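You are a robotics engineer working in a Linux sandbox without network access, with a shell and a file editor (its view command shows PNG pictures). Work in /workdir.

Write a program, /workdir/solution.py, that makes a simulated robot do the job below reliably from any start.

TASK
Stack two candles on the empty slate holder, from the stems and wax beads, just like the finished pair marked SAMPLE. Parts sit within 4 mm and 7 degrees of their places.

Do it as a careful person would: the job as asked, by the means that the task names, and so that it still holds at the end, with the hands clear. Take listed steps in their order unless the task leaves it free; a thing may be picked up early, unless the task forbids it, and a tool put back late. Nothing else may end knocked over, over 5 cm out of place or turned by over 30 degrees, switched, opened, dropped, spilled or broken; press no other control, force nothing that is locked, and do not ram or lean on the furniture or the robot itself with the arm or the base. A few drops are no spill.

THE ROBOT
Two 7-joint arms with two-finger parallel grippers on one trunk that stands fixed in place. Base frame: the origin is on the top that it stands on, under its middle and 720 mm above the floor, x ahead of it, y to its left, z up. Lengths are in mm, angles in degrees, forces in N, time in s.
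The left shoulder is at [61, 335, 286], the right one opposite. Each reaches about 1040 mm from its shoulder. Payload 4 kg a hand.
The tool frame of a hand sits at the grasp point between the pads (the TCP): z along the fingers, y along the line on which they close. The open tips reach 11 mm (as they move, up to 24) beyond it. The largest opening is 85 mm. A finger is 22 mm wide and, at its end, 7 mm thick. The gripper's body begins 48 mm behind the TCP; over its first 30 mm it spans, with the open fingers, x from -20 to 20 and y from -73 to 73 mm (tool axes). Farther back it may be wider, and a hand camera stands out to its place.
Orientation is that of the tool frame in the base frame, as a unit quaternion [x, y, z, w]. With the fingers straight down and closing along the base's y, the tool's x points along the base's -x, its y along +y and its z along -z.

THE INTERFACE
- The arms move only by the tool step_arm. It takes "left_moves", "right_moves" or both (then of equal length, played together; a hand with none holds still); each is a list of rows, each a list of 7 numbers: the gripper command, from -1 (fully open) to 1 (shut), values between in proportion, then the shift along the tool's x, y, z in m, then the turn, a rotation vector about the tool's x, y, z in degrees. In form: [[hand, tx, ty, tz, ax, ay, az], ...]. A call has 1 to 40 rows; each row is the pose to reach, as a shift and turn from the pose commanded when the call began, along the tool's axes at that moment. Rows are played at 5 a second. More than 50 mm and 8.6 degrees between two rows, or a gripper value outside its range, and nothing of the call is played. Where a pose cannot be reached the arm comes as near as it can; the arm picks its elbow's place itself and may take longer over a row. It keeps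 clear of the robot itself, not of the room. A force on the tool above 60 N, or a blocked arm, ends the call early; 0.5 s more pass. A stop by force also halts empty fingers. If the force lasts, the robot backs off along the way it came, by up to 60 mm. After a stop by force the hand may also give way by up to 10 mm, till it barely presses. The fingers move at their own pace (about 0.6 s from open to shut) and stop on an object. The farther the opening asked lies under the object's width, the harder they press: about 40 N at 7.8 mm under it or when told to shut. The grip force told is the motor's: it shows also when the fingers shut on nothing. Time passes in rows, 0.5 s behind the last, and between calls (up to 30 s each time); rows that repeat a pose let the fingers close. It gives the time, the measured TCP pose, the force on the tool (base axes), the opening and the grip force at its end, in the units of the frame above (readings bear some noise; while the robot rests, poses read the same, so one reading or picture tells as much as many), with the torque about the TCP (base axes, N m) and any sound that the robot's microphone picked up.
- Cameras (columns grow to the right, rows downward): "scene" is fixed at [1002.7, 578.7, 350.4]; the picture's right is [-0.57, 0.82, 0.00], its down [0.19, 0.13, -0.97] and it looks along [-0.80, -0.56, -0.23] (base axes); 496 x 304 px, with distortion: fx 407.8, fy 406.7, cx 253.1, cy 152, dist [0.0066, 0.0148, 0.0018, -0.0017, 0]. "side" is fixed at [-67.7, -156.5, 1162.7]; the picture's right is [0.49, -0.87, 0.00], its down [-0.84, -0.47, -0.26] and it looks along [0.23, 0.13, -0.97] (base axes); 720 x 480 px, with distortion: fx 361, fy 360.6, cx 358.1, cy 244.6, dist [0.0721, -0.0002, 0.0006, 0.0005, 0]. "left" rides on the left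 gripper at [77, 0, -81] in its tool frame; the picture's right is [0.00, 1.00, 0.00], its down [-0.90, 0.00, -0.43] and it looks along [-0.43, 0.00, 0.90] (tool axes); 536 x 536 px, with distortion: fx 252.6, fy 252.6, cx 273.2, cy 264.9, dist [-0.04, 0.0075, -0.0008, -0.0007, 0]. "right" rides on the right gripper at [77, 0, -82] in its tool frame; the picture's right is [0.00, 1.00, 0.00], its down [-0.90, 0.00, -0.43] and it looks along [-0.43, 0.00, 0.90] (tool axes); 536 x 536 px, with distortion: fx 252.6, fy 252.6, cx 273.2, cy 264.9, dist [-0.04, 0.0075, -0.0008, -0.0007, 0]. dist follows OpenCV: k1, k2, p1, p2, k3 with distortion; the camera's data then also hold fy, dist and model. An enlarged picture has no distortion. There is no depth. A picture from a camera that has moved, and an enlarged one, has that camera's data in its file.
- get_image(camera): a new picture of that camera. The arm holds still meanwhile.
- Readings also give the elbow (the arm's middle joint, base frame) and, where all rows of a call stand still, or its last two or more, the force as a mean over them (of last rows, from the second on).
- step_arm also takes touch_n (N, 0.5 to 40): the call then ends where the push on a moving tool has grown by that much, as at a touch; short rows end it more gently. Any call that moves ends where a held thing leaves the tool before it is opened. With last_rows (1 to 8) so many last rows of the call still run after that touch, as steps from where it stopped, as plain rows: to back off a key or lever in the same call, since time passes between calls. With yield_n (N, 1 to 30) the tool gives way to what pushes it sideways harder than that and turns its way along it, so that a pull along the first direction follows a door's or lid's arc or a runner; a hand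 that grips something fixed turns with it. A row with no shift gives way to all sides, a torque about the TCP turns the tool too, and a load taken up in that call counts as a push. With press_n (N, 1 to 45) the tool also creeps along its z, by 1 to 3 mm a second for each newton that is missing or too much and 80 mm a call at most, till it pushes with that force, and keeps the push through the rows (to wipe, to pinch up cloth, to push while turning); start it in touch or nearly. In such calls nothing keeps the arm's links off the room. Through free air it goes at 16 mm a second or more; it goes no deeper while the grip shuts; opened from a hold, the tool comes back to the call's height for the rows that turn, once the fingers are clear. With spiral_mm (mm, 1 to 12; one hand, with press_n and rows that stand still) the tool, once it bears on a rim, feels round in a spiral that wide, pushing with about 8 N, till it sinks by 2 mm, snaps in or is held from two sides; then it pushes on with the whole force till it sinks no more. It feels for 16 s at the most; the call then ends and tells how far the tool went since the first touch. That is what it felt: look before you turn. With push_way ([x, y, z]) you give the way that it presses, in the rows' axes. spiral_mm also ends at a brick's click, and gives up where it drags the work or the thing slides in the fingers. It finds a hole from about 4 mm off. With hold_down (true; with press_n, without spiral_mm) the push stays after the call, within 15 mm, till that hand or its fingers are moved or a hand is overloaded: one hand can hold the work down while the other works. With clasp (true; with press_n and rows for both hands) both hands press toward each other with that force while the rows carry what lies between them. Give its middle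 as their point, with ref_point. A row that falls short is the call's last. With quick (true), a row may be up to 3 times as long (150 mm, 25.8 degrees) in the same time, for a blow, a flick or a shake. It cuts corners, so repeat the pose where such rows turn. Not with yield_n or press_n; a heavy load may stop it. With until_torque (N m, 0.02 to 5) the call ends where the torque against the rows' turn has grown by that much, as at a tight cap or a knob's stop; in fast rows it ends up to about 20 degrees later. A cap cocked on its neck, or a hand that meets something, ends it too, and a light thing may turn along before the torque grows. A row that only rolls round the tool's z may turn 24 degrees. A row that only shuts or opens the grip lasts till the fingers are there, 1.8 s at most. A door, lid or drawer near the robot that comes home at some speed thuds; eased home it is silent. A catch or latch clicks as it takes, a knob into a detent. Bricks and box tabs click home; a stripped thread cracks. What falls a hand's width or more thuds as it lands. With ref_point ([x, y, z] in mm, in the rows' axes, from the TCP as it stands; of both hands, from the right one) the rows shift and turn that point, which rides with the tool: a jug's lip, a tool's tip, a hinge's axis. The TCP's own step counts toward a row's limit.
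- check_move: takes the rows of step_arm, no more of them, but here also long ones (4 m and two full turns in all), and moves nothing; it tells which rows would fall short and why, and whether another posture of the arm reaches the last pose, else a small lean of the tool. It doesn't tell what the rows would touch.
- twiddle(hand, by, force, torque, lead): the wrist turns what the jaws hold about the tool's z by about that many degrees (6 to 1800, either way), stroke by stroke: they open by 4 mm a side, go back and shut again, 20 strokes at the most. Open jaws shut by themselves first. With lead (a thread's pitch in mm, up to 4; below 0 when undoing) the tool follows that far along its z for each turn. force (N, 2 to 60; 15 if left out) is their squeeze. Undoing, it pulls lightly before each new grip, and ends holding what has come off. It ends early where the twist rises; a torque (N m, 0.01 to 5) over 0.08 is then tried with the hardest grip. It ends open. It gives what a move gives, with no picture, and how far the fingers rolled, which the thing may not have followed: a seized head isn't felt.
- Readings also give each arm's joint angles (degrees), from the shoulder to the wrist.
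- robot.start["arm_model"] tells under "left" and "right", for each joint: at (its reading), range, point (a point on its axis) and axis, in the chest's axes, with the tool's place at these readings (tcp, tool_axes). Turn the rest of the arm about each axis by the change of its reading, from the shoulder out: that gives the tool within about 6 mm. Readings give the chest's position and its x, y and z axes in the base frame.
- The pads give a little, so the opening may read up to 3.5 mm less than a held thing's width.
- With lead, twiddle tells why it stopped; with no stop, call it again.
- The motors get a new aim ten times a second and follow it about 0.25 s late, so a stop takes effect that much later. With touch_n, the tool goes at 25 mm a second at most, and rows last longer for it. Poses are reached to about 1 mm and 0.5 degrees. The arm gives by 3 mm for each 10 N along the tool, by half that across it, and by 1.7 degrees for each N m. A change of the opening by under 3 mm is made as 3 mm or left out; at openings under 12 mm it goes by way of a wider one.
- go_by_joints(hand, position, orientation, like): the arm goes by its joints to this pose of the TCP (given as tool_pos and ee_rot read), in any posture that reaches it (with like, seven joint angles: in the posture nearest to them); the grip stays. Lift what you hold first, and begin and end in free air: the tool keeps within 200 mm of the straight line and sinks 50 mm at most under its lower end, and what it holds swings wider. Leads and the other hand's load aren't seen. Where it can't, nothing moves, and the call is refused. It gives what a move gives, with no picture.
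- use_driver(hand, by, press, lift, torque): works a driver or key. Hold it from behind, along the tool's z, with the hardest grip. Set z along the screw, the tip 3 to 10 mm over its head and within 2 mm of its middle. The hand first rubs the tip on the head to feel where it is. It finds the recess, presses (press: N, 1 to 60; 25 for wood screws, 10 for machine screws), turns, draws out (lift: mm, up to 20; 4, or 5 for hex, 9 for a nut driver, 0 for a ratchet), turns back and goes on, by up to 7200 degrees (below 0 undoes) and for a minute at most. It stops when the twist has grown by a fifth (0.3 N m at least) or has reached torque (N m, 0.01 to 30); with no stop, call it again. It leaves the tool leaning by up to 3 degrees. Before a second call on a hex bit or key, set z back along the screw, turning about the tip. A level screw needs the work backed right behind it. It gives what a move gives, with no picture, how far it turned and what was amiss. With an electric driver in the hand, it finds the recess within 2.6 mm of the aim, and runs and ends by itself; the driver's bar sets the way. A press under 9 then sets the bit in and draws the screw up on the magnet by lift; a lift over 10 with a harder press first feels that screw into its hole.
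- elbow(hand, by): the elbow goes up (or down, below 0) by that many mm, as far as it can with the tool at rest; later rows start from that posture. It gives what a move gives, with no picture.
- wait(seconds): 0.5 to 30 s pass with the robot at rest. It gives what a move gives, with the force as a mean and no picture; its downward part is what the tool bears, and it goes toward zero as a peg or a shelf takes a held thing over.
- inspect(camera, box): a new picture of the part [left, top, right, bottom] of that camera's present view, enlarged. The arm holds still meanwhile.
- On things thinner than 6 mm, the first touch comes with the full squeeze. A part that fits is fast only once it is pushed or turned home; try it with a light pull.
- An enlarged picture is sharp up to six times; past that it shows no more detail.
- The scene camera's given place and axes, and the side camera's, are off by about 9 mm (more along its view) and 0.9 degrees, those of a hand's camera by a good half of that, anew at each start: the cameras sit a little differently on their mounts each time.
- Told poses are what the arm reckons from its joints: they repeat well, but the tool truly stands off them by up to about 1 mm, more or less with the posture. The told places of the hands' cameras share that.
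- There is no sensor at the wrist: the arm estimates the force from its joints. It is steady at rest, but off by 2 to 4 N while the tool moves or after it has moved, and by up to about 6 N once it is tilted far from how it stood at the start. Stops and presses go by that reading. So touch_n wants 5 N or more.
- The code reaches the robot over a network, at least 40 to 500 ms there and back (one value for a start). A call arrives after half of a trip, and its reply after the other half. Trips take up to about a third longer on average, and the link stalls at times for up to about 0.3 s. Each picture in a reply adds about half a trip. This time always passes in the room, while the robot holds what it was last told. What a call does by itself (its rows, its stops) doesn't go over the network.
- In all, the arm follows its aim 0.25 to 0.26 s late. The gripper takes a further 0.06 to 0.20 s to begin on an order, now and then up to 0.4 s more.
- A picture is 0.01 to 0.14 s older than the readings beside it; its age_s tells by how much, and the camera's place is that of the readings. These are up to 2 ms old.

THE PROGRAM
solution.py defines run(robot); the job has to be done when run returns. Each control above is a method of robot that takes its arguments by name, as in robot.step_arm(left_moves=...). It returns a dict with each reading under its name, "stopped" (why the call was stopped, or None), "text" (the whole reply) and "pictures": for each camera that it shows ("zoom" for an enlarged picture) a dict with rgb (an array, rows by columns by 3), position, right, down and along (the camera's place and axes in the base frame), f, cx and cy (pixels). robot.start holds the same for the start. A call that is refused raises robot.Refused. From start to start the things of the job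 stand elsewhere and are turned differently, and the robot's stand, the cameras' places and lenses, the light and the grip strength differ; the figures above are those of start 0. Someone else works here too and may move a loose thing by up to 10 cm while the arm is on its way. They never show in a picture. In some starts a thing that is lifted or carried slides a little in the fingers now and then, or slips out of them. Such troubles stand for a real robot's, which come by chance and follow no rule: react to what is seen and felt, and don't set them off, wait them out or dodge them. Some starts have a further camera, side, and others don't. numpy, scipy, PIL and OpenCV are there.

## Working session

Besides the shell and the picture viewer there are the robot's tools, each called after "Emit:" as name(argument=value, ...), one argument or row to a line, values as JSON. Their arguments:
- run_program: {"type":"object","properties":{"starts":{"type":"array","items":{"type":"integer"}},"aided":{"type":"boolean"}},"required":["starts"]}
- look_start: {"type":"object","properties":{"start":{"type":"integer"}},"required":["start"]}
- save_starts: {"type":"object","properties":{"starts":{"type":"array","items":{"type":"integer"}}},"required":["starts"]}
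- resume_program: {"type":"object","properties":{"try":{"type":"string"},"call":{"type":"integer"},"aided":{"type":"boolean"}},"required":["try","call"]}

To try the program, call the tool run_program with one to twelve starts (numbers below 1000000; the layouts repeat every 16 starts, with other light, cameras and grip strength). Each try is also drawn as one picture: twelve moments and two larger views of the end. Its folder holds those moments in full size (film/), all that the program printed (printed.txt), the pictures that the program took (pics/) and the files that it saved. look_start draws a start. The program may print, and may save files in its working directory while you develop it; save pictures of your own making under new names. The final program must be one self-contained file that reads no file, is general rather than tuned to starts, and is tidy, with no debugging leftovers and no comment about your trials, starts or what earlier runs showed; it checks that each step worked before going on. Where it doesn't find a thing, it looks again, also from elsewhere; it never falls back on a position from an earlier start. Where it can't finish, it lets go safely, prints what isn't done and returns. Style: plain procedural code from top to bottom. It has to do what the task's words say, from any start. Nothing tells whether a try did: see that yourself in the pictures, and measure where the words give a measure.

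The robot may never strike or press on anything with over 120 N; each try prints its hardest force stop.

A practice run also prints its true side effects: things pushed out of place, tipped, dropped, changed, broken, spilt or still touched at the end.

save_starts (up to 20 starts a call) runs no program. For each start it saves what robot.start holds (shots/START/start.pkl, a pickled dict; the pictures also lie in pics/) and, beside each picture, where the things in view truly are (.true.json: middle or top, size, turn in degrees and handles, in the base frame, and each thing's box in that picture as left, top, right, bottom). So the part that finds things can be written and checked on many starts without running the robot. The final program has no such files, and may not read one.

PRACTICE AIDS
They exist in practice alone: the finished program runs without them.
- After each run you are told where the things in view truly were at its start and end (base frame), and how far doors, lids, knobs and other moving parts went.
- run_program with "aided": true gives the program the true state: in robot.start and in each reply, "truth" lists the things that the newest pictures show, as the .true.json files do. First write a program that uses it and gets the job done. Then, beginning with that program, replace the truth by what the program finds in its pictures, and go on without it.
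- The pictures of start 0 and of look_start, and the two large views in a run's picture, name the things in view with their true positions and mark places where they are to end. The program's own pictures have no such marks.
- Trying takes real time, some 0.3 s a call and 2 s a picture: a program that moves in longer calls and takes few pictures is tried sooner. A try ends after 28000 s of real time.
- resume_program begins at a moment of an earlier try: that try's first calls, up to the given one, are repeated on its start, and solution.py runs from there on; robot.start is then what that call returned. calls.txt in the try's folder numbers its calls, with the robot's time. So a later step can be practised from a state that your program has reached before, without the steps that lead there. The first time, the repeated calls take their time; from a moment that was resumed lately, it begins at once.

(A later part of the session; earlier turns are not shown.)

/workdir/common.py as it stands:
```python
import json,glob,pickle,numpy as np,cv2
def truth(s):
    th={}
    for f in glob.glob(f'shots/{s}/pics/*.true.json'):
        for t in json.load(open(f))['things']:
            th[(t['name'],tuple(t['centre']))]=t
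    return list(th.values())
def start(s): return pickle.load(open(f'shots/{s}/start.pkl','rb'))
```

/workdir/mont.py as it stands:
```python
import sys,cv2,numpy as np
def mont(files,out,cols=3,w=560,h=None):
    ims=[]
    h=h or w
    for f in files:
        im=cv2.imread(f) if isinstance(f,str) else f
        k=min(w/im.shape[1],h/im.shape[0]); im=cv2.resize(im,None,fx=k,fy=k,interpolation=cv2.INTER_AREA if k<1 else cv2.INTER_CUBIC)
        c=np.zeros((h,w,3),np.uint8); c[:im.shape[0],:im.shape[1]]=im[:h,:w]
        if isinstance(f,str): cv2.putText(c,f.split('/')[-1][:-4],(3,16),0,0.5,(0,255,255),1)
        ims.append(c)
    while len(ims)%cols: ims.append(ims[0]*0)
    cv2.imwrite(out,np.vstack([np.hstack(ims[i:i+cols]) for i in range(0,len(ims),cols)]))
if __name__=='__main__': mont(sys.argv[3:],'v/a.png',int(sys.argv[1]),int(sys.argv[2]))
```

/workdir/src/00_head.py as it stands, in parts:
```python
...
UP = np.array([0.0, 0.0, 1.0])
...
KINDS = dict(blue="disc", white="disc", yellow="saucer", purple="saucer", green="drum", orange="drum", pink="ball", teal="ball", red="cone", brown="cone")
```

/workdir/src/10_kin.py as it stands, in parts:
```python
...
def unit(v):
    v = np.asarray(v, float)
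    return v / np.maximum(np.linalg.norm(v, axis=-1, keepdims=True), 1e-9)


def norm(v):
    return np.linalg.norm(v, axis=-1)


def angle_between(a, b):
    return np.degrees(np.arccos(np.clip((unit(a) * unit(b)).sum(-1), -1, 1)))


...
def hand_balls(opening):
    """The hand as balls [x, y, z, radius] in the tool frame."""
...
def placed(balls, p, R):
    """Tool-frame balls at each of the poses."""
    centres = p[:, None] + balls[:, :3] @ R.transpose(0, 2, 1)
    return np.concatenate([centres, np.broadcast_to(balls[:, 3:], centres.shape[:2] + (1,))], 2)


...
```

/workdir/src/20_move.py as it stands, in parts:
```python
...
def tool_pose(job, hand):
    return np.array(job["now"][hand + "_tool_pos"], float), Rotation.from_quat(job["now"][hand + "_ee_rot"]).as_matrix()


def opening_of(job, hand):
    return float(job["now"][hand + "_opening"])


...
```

View /workdir/v/a.png

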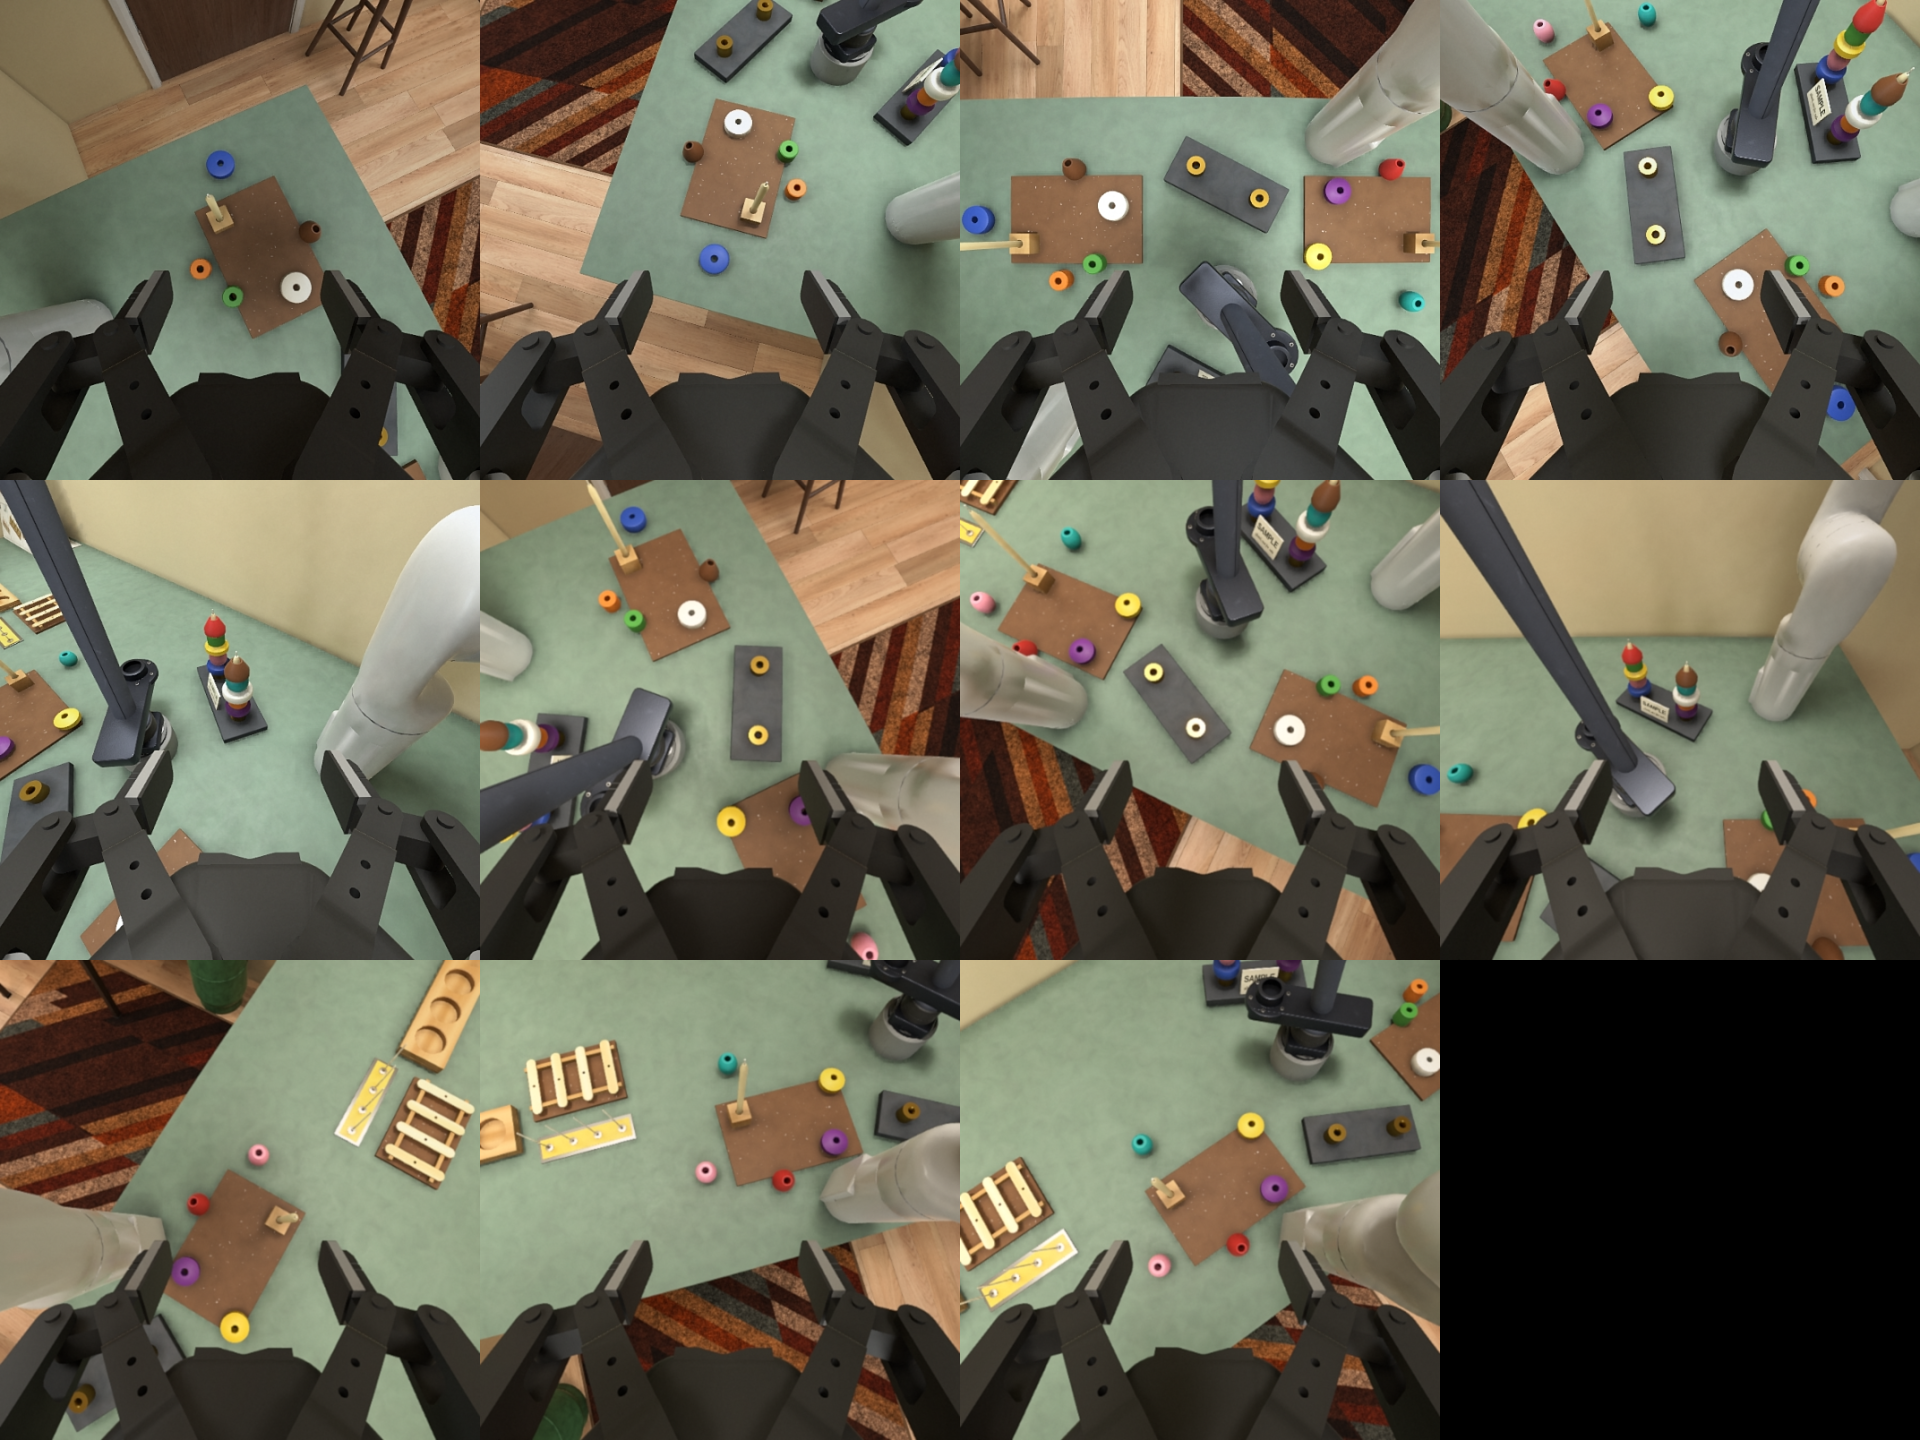

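View /workdir/v/b.png

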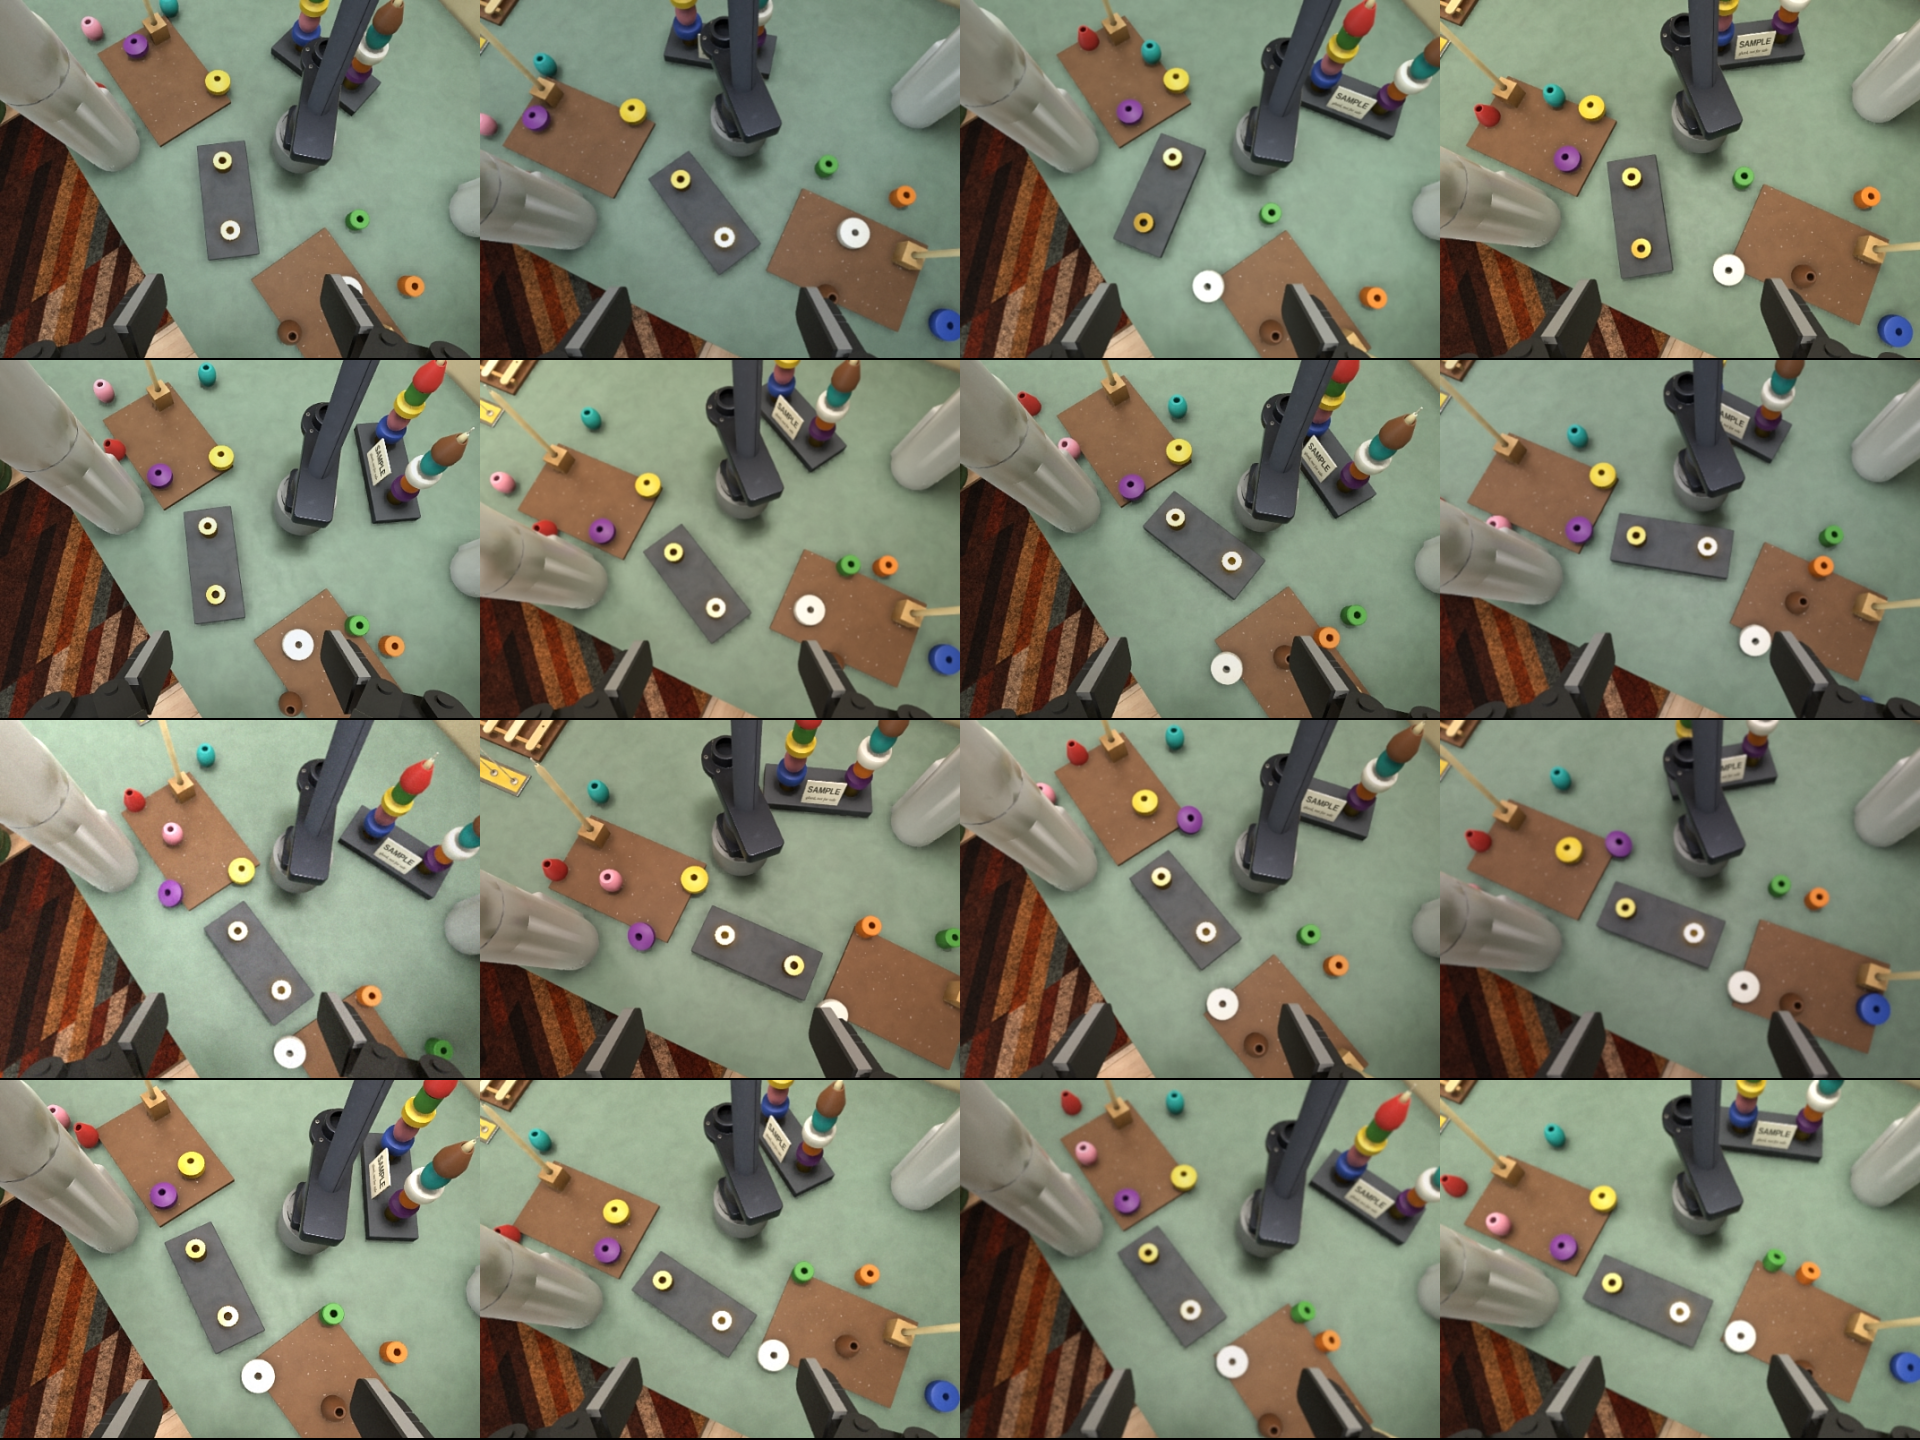

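```bash
cd /workdir; cat > t2.py <<'E'
import pickle,cv2,numpy as np,dev
# colour statistics: table colour per view, and white-balanced colours at true places
from collections import defaultdict
np.set_printoptions(suppress=True,linewidth=200)
for s in range(16,24):
    L=pickle.load(open(f'runs/011_start{s}/log.pkl','rb')); row=[]
    for l in (L[0],L[3],L[4],L[6],L[9]):
        im=l['full']['rgb']; hsv=cv2.cvtColor(im.astype(np.float32)/255,cv2.COLOR_RGB2HSV)
        m=(hsv[...,0]>80)&(hsv[...,0]<180)&(hsv[...,1]>0.08)&(hsv[...,1]<0.35)&(hsv[...,2]>0.25)
        row.append(np.median(im[m],0).astype(int).tolist())
    print(s,row)
L=pickle.load(open(f'runs/011_start21/log.pkl','rb'))
from mont import mont
ims=[]
for s,i in ((21,6),(17,6),(22,3),(20,3)):
    L=pickle.load(open(f'runs/011_start{s}/log.pkl','rb')); im=L[i]['full']['rgb'][...,::-1]
    ims.append(im[170:400,306:536].copy() if i==6 else im[200:430,200:430].copy())
mont(ims,'v/a.png',2,690)
E
python t2.py
```

```text
16 [[123, 144, 125], [137, 159, 140], [145, 167, 146], [122, 144, 129], [132, 155, 138]]
17 [[108, 128, 109], [135, 157, 136], [140, 163, 141], [143, 161, 134], [141, 159, 132]]
18 [[108, 125, 108], [146, 168, 146], [150, 172, 149], [143, 157, 131], [148, 162, 134]]
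19 [[126, 146, 123], [136, 155, 133], [137, 155, 133], [133, 150, 133], [152, 170, 151]]
20 [[140, 159, 137], [162, 181, 159], [162, 181, 159], [144, 156, 132], [160, 173, 146]]
21 [[116, 130, 110], [138, 154, 132], [153, 170, 145], [125, 139, 121], [145, 160, 140]]
22 [[130, 147, 124], [155, 173, 148], [147, 164, 140], [152, 169, 143], [151, 168, 142]]
23 [[124, 142, 118], [140, 156, 133], [138, 154, 131], [149, 167, 142], [147, 166, 139]]
```

View /workdir/v/a.png

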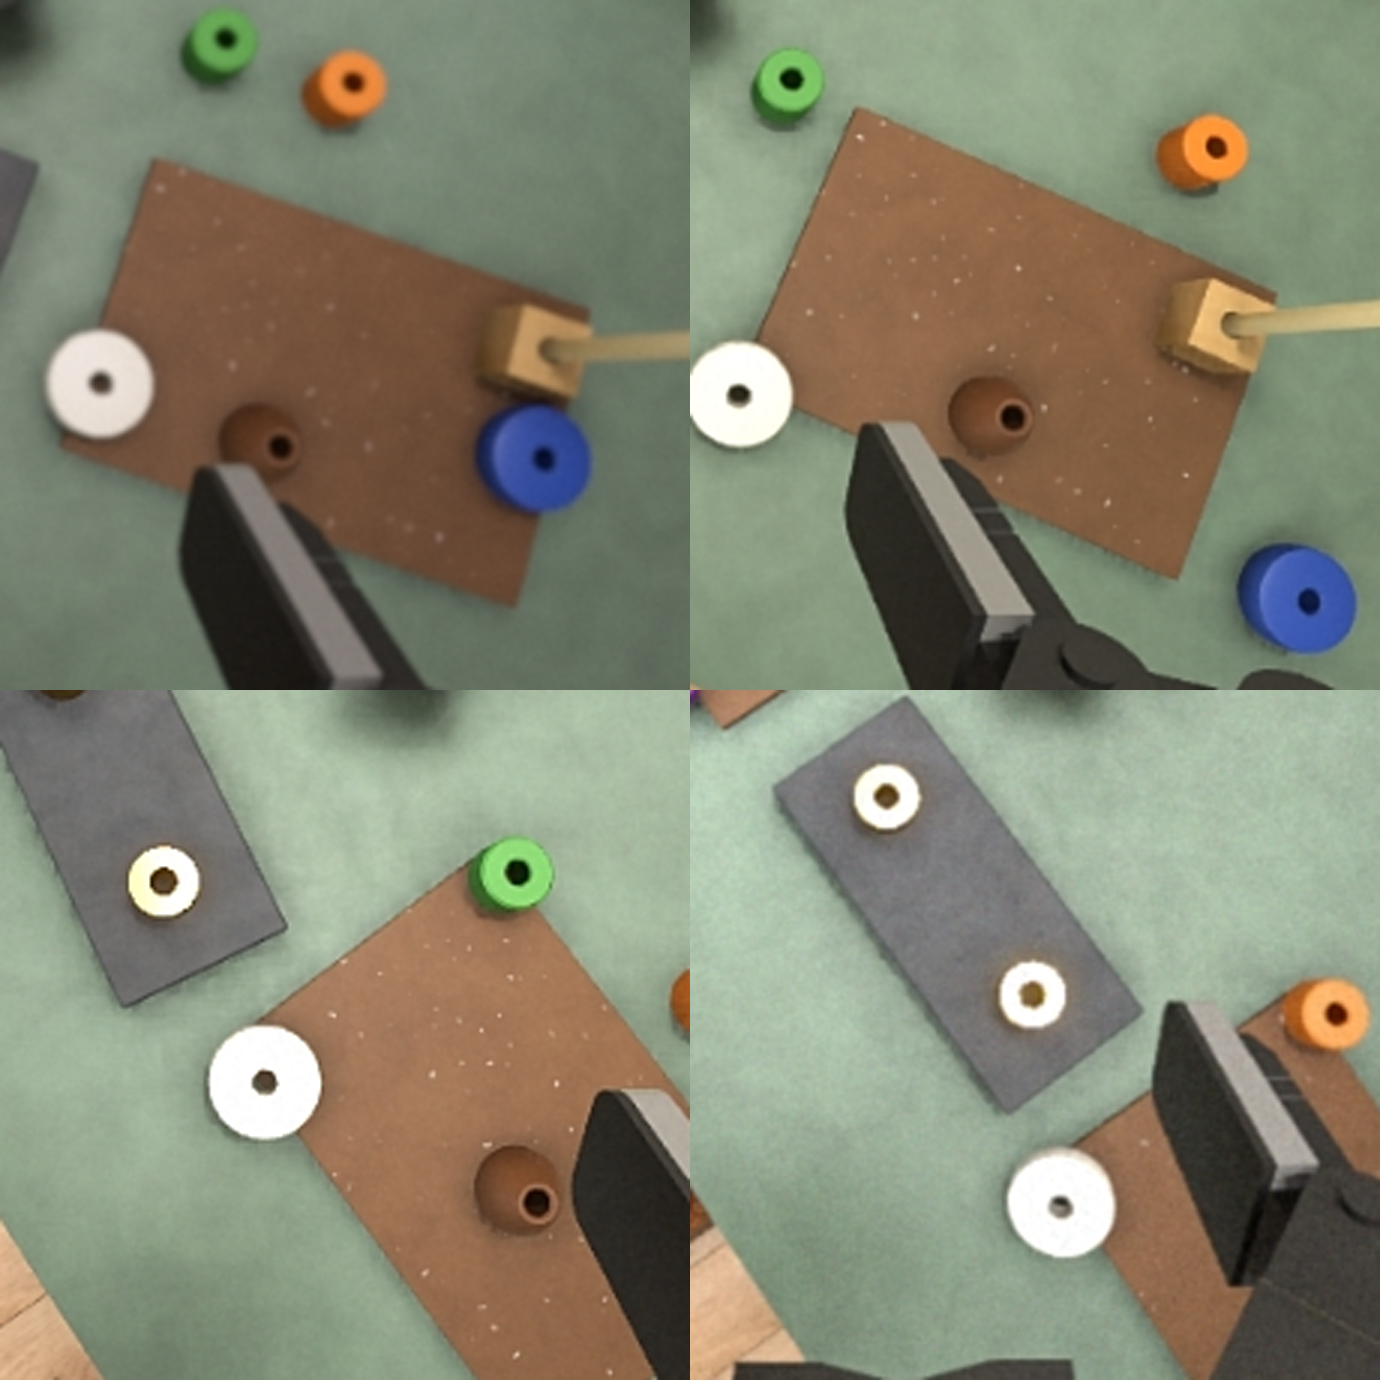

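```bash
cd /workdir; cat > src/30_see.py <<'E'
# ---------------------------------------------------------------- pictures

def make_view(job, hand, picture):
    """A picture without distortion or colour cast, with its camera's data."""
    rgb = np.asarray(picture["rgb"], np.float32) / 255
    if "dist" in picture:
        lens = np.array([[picture["f"], 0, picture["cx"]], [0, picture["fy"], picture["cy"]], [0, 0, 1]])
        square = np.array([[picture["f"], 0, picture["cx"]], [0, picture["f"], picture["cy"]], [0, 0, 1]])
        maps = cv2.initUndistortRectifyMap(lens, np.array(picture["dist"], float), None, square, rgb.shape[1::-1], cv2.CV_32FC1)
        rgb = cv2.remap(rgb, *maps, cv2.INTER_CUBIC, borderMode=cv2.BORDER_REPLICATE).clip(0, 1)
        hue, strength, value = cv2.split(cv2.cvtColor(cv2.blur(rgb, (5, 5)), cv2.COLOR_RGB2HSV))
        table = (abs(hue - 120) < 45) & (abs(strength - 0.18) < 0.11) & (value > 0.3)
        if table.mean() > 0.03:
            job["gain"][hand] = TABLE_COLOUR / np.median(rgb[table], 0)
    rgb = rgb * job["gain"][hand].astype(np.float32)
    view = dict(hand=hand, f=picture["f"], middle=np.array([picture["cx"], picture["cy"]]), maps={},
                told=(np.array(picture["position"], float), np.column_stack([picture[key] for key in ("right", "down", "along")])),
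                hsv=cv2.cvtColor(cv2.GaussianBlur(rgb, (0, 0), 0.8), cv2.COLOR_RGB2HSV),
                lab=cv2.GaussianBlur(cv2.cvtColor(rgb / 1.5, cv2.COLOR_RGB2Lab), (0, 0), 0.6))
    set_mount(view, job["mount_error"][hand])
    p, R = tool_pose(job, hand)
    balls = placed(hand_balls(opening_of(job, hand)), p[None], R[None])[0]
    depth = (balls[:, :3] - view["told"][0]) @ view["told"][1][:, 2]
    view["free"] = np.ones(rgb.shape[:2], np.float32)
    for ball, pixel, far in zip(balls, project(view, balls[:, :3]), depth):
        if far > ball[3] + 15:
            cv2.circle(view["free"], pixel.astype(int), int(view["f"] * ball[3] / np.sqrt(far ** 2 - ball[3] ** 2)), 0, -1)
    return view


def set_mount(view, error):
    """Corrects the told camera by the mount's error: a shift and a rotation vector in the camera's axes."""
    eye, axes = view["told"]
    view["eye"], view["axes"] = eye + axes @ error[:3], axes @ Rotation.from_rotvec(error[3:], degrees=True).as_matrix()


def project(view, points):
    local = (points - view["eye"]) @ view["axes"]
    return view["middle"] + view["f"] * local[..., :2] / np.maximum(local[..., 2:], 1)


def sample(image, pixels):
    """The image at rows of pixels; zero outside of it."""
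    return cv2.remap(image, np.clip(pixels, -9, 9999).astype(np.float32), None, cv2.INTER_LINEAR)


def likeness(view, colour):
    """For each pixel, from 0 to 1, how well it fits a colour of the palette."""
    if colour not in view["maps"]:
        hue, strength, value = cv2.split(view["hsv"])
        hues, strengths, values = PALETTE[colour]
        off_hue = abs((hue - np.mean(hues) + 180) % 360 - 180) - (hues[1] - hues[0]) / 2
        off = [off_hue / 8] + [np.maximum(low - x, x - high) / 0.08 for x, (low, high) in ((strength, strengths), (value, values))]
        view["maps"][colour] = (1 - np.maximum.reduce(off)).clip(0, 1).astype(np.float32)
    return view["maps"][colour]


# ---------------------------------------------------------------- fitting shapes to edges

def revolved(profile, x=0.0):
    angles = np.arange(48) * np.pi / 24
    return np.array([[x + 1.0014 * r * np.cos(a), 1.0014 * r * np.sin(a), z] for r, z in profile for a in angles])


def box(long, wide, bottom, top):
    return np.array([[x, y, z] for x in (-long, long) for y in (-wide, wide) for z in (bottom, top)], float)


def bead_shape(name):
    """A shape is a list of convex parts: points, colour, 1 for a body or -1 for a hole, samples, facing."""
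    profile = PROFILES[KINDS[name]]
    return [(revolved(profile), name, 1, 72, 0)] + [(revolved([(HOLE_RADIUS, z)]), name, -1, 28, np.sign(z))
                                                    for _, z in (profile[0], profile[-1])]


def outline(view, points, count):
    """Evenly spread points on the outline of a convex body, with its outward normals in the picture."""
    pixels = project(view, points)
    hull = cv2.convexHull(pixels.astype(np.float32), returnPoints=False)[:, 0]
    loop = np.append(hull, hull[0])
    way = np.append(0, np.cumsum(norm(np.diff(pixels[loop], axis=0)) + 1e-9))
    at = (np.arange(count) + 0.5) / count * way[-1]
    k = np.searchsorted(way, at) - 1
    share = ((at - way[k]) / (way[k + 1] - way[k]))[:, None]
    tangent = unit(pixels[loop[k + 1]] - pixels[loop[k]])
    return points[loop[k]] * (1 - share) + points[loop[k + 1]] * share, tangent[:, ::-1] * [1, -1]


def find_edges(view, pixels, normals, colour, side, reach):
    """Along each normal: the way to the best edge in pixels, and its contrast."""
    steps = np.arange(-round(2 * reach) - 6, round(2 * reach) + 7) / 2
    lines = pixels[:, None] + normals[:, None] * steps[:, None]
    tangents = normals[:, None, ::-1] * [1, -1]
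    lab = sum(sample(view["lab"], lines + tangents * k) for k in (-1, 0, 1)) / 3
    like = sample(likeness(view, colour), lines)
    change = lab[:, 6:-4] - lab[:, 4:-6], lab[:, 7:-3] - lab[:, 3:-7]
    contrast = norm(change[0] + change[1]) / 2
    if side < 0:
        contrast = np.maximum(change[0][..., 0] + change[1][..., 0], 0) / 2
        worth = contrast
    else:
        worth = contrast * (0.3 + np.maximum(like[:, :-10] - like[:, 10:], 0))
    peak = (contrast[:, 1:-1] >= contrast[:, :-2]) & (contrast[:, 1:-1] > contrast[:, 2:])
    worth = np.sqrt(worth[:, 1:-1]) * peak * np.exp(-(steps[6:-6] / reach) ** 2 * 0.7)
    rows, k = np.arange(len(pixels)), worth.argmax(1)
    before, top, after = (contrast[rows, k + i] for i in range(3))
    way = steps[6:-6][k] + np.clip(0.25 * (after - before) / np.maximum(2 * top - before - after, 1e-6), -0.25, 0.25)
    return way, top * (worth[rows, k] > 0)


def fit_shape(views, shape, centre, axes, freedom, reach=5.0):
    """Moves a shape till its outlines lie on edges. Freedom: how far it may be off, in x, y, z (mm) and about them (degrees)."""
    moved, freedom = np.zeros(6), np.array(freedom, float)
    for span in np.append(np.geomspace(reach, 0.6, 7), [0.6, 0.6]):
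        rows, ways, weights, found = [], [], [], {1: [], -1: []}
        for view in views:
            scale = view["f"] / max((centre - view["eye"]) @ view["axes"][:, 2], 30)
            for points, colour, side, count, facing in shape:
                if facing and facing * (unit(view["eye"] - centre - axes @ points.mean(0)) @ axes[:, 2]) < 0.3:
                    continue
                at, normals = outline(view, centre + points @ axes.T, count)
                pixels, local = project(view, at), (at - view["eye"]) @ view["axes"]
                width = max(min(span, 4.0 if side < 0 else span) * scale, 1.8)
                way, contrast = find_edges(view, pixels, normals, colour, side, width)
                free = sample(view["free"], pixels[None])[0] > 0.99
                pull = np.column_stack([normals, -(normals * local[:, :2]).sum(1) / local[:, 2]]) @ view["axes"].T
                pull *= view["f"] / local[:, 2:]
                rows.append(np.hstack([pull, np.radians(np.cross(at - centre, pull))]) / width)
                ways.append(way / width)
                weights.append(free * np.clip((contrast - 0.4) / 1.5, 0, 1))
                found[side].append(np.where(free, (contrast > 1.0) & (abs(way) < max(0.9, 0.3 * scale)), np.nan))
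        J, way, weight = np.vstack(rows) * freedom, np.concatenate(ways), np.concatenate(weights)
        step = np.zeros(6)
        for spread in (0.8, 0.5, 0.3, 0.3):
            w = 4 * weight / (1 + ((way - J @ step) / spread) ** 2) ** 2
            step = np.linalg.solve((J.T * w) @ J + np.eye(6), (J.T * w) @ way - moved)
        moved += step
        centre = centre + (step * freedom)[:3]
        axes = Rotation.from_rotvec((step * freedom)[3:], degrees=True).as_matrix() @ axes
    body, hole = (np.concatenate(found[side] + [[]]) for side in (1, -1))
    return dict(centre=centre, axes=axes, axis=axes[:, 2], seen=np.mean(~np.isnan(body)),
                edges=np.nansum(body) / max((~np.isnan(body)).sum(), 0.5 * len(body)),
                hole=np.nansum(hole) / max((~np.isnan(hole)).sum(), 0.5 * len(hole), 1))
E
cat >> src/00_head.py <<'E'
TABLE_COLOUR = np.array([0.54, 0.615, 0.525])
HOLE_RADIUS = 6.0
PROFILES = dict(disc=[(23.3, -8), (25, -4.5), (25, 4.5), (23.3, 8)],
                saucer=[(13, -10), (22.5, -4.7), (22.5, 4.7), (13, 10)],
                drum=[(15, -11), (16.5, -9.5), (16.5, 9.5), (15, 11)],
                ball=[(np.sqrt(18 ** 2 - z ** 2), z) for z in np.linspace(-14, 14, 9)],
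                cone=[(17, -13), (19, -11), (19, -5), (8.5, 13)])
# Ranges of hue, saturation and value.
PALETTE = dict(blue=[(215, 240), (0.45, 1), (0.25, 2)], white=[(0, 360), (0, 0.15), (0.7, 2)],
               yellow=[(42, 62), (0.45, 1), (0.45, 2)], purple=[(270, 300), (0.4, 1), (0.2, 2)],
               green=[(100, 125), (0.4, 1), (0.2, 2)], orange=[(18, 34), (0.7, 1), (0.5, 2)],
               pink=[(335, 360), (0.2, 0.55), (0.45, 2)], teal=[(168, 190), (0.45, 1), (0.25, 2)],
               red=[(-8, 8), (0.65, 1), (0.3, 2)], brown=[(12, 30), (0.42, 0.75), (0.2, 0.7)])
E
cat > vis.py <<'E'
import sys,time,pickle,glob,os
for f in sorted(glob.glob('/workdir/src/[0-4]*.py')): exec(compile(open(f).read(),f,'exec'))
from common import *
from mont import mont
np.set_printoptions(suppress=True,linewidth=200,precision=2)
def trace(*a): print(*a)
def vjob(): return dict(gain=dict(left=np.ones(3),right=np.ones(3)),mount_error=dict(left=np.zeros(6),right=np.zeros(6)))
def load(s,job=None):
    job=job or vjob(); L=pickle.load(open(glob.glob(f'/workdir/runs/01[1-9]_start{s}/log.pkl')[0],'rb')); V=[]
    for l in L:
        job['now']=l['now']; v=make_view(job,l['hand'],l['full']); v['truth']=l['truth']; V.append(v)
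    return job,V
def bgr(v):
    return (cv2.cvtColor(v['lab'],cv2.COLOR_Lab2BGR)*1.5*255).clip(0,255).astype(np.uint8)
def crop(v,shape,fit,size=40,out=240,text=''):
    c=project(v,fit['centre']); w=size*v['f']/((fit['centre']-v['eye'])@v['axes'][:,2]); k=out/2/w
    M=np.array([[k,0,out/2-k*c[0]],[0,k,out/2-k*c[1]]]); im=cv2.warpAffine((bgr(v)*(0.7+0.3*v['free'][...,None])).astype(np.uint8),M,(out,out),flags=cv2.INTER_CUBIC)
    for points,colour,side,count,facing in shape:
        if facing and facing*(unit(v['eye']-fit['centre']-fit['axes']@points.mean(0))@fit['axes'][:,2])<0.3: continue
        for p in project(v,outline(v,fit['centre']+points@fit['axes'].T,count)[0]):
            q=(M@[*p,1]*16).astype(int); cv2.circle(im,q,10,(255,0,255) if colour not in('purple','pink') else (0,255,255),-1,cv2.LINE_AA,4)
    cv2.putText(im,text,(2,12),0,0.42,(255,255,255),1); return im
E
cat > t3.py <<'E'
exec(open('vis.py').read())
job,V=load(21); ims=[]
for i in (1,3,6,9):
    v=V[i]
    for t in v['truth']:
        if 'bead' in t['name'] and 'board' not in t['name']:
            n=t['name'].split()[0]; sh=bead_shape(n); t0=time.time()
            f=fit_shape([v],sh,np.array(t['centre'],float),np.eye(3),[30,30,3,12,12,0],8)
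            if f['seen']>0.3: ims.append(crop(v,sh,f,text='%d e%.2f h%.2f t%d/%d'%(i,f['edges'],f['hole'],angle_between(f['axis'],UP),t['tilt'])))
print(time.time()-t0)
mont(ims,'v/a.png',7,240)
mont([(bgr(v)*(0.5+0.5*v['free'][...,None])+60*(1-v['free'][...,None])).astype(np.uint8) for v in (V[1],V[6])],'v/b.png',2,536)
E
python t3.py
```

```text
0.011808633804321289
```

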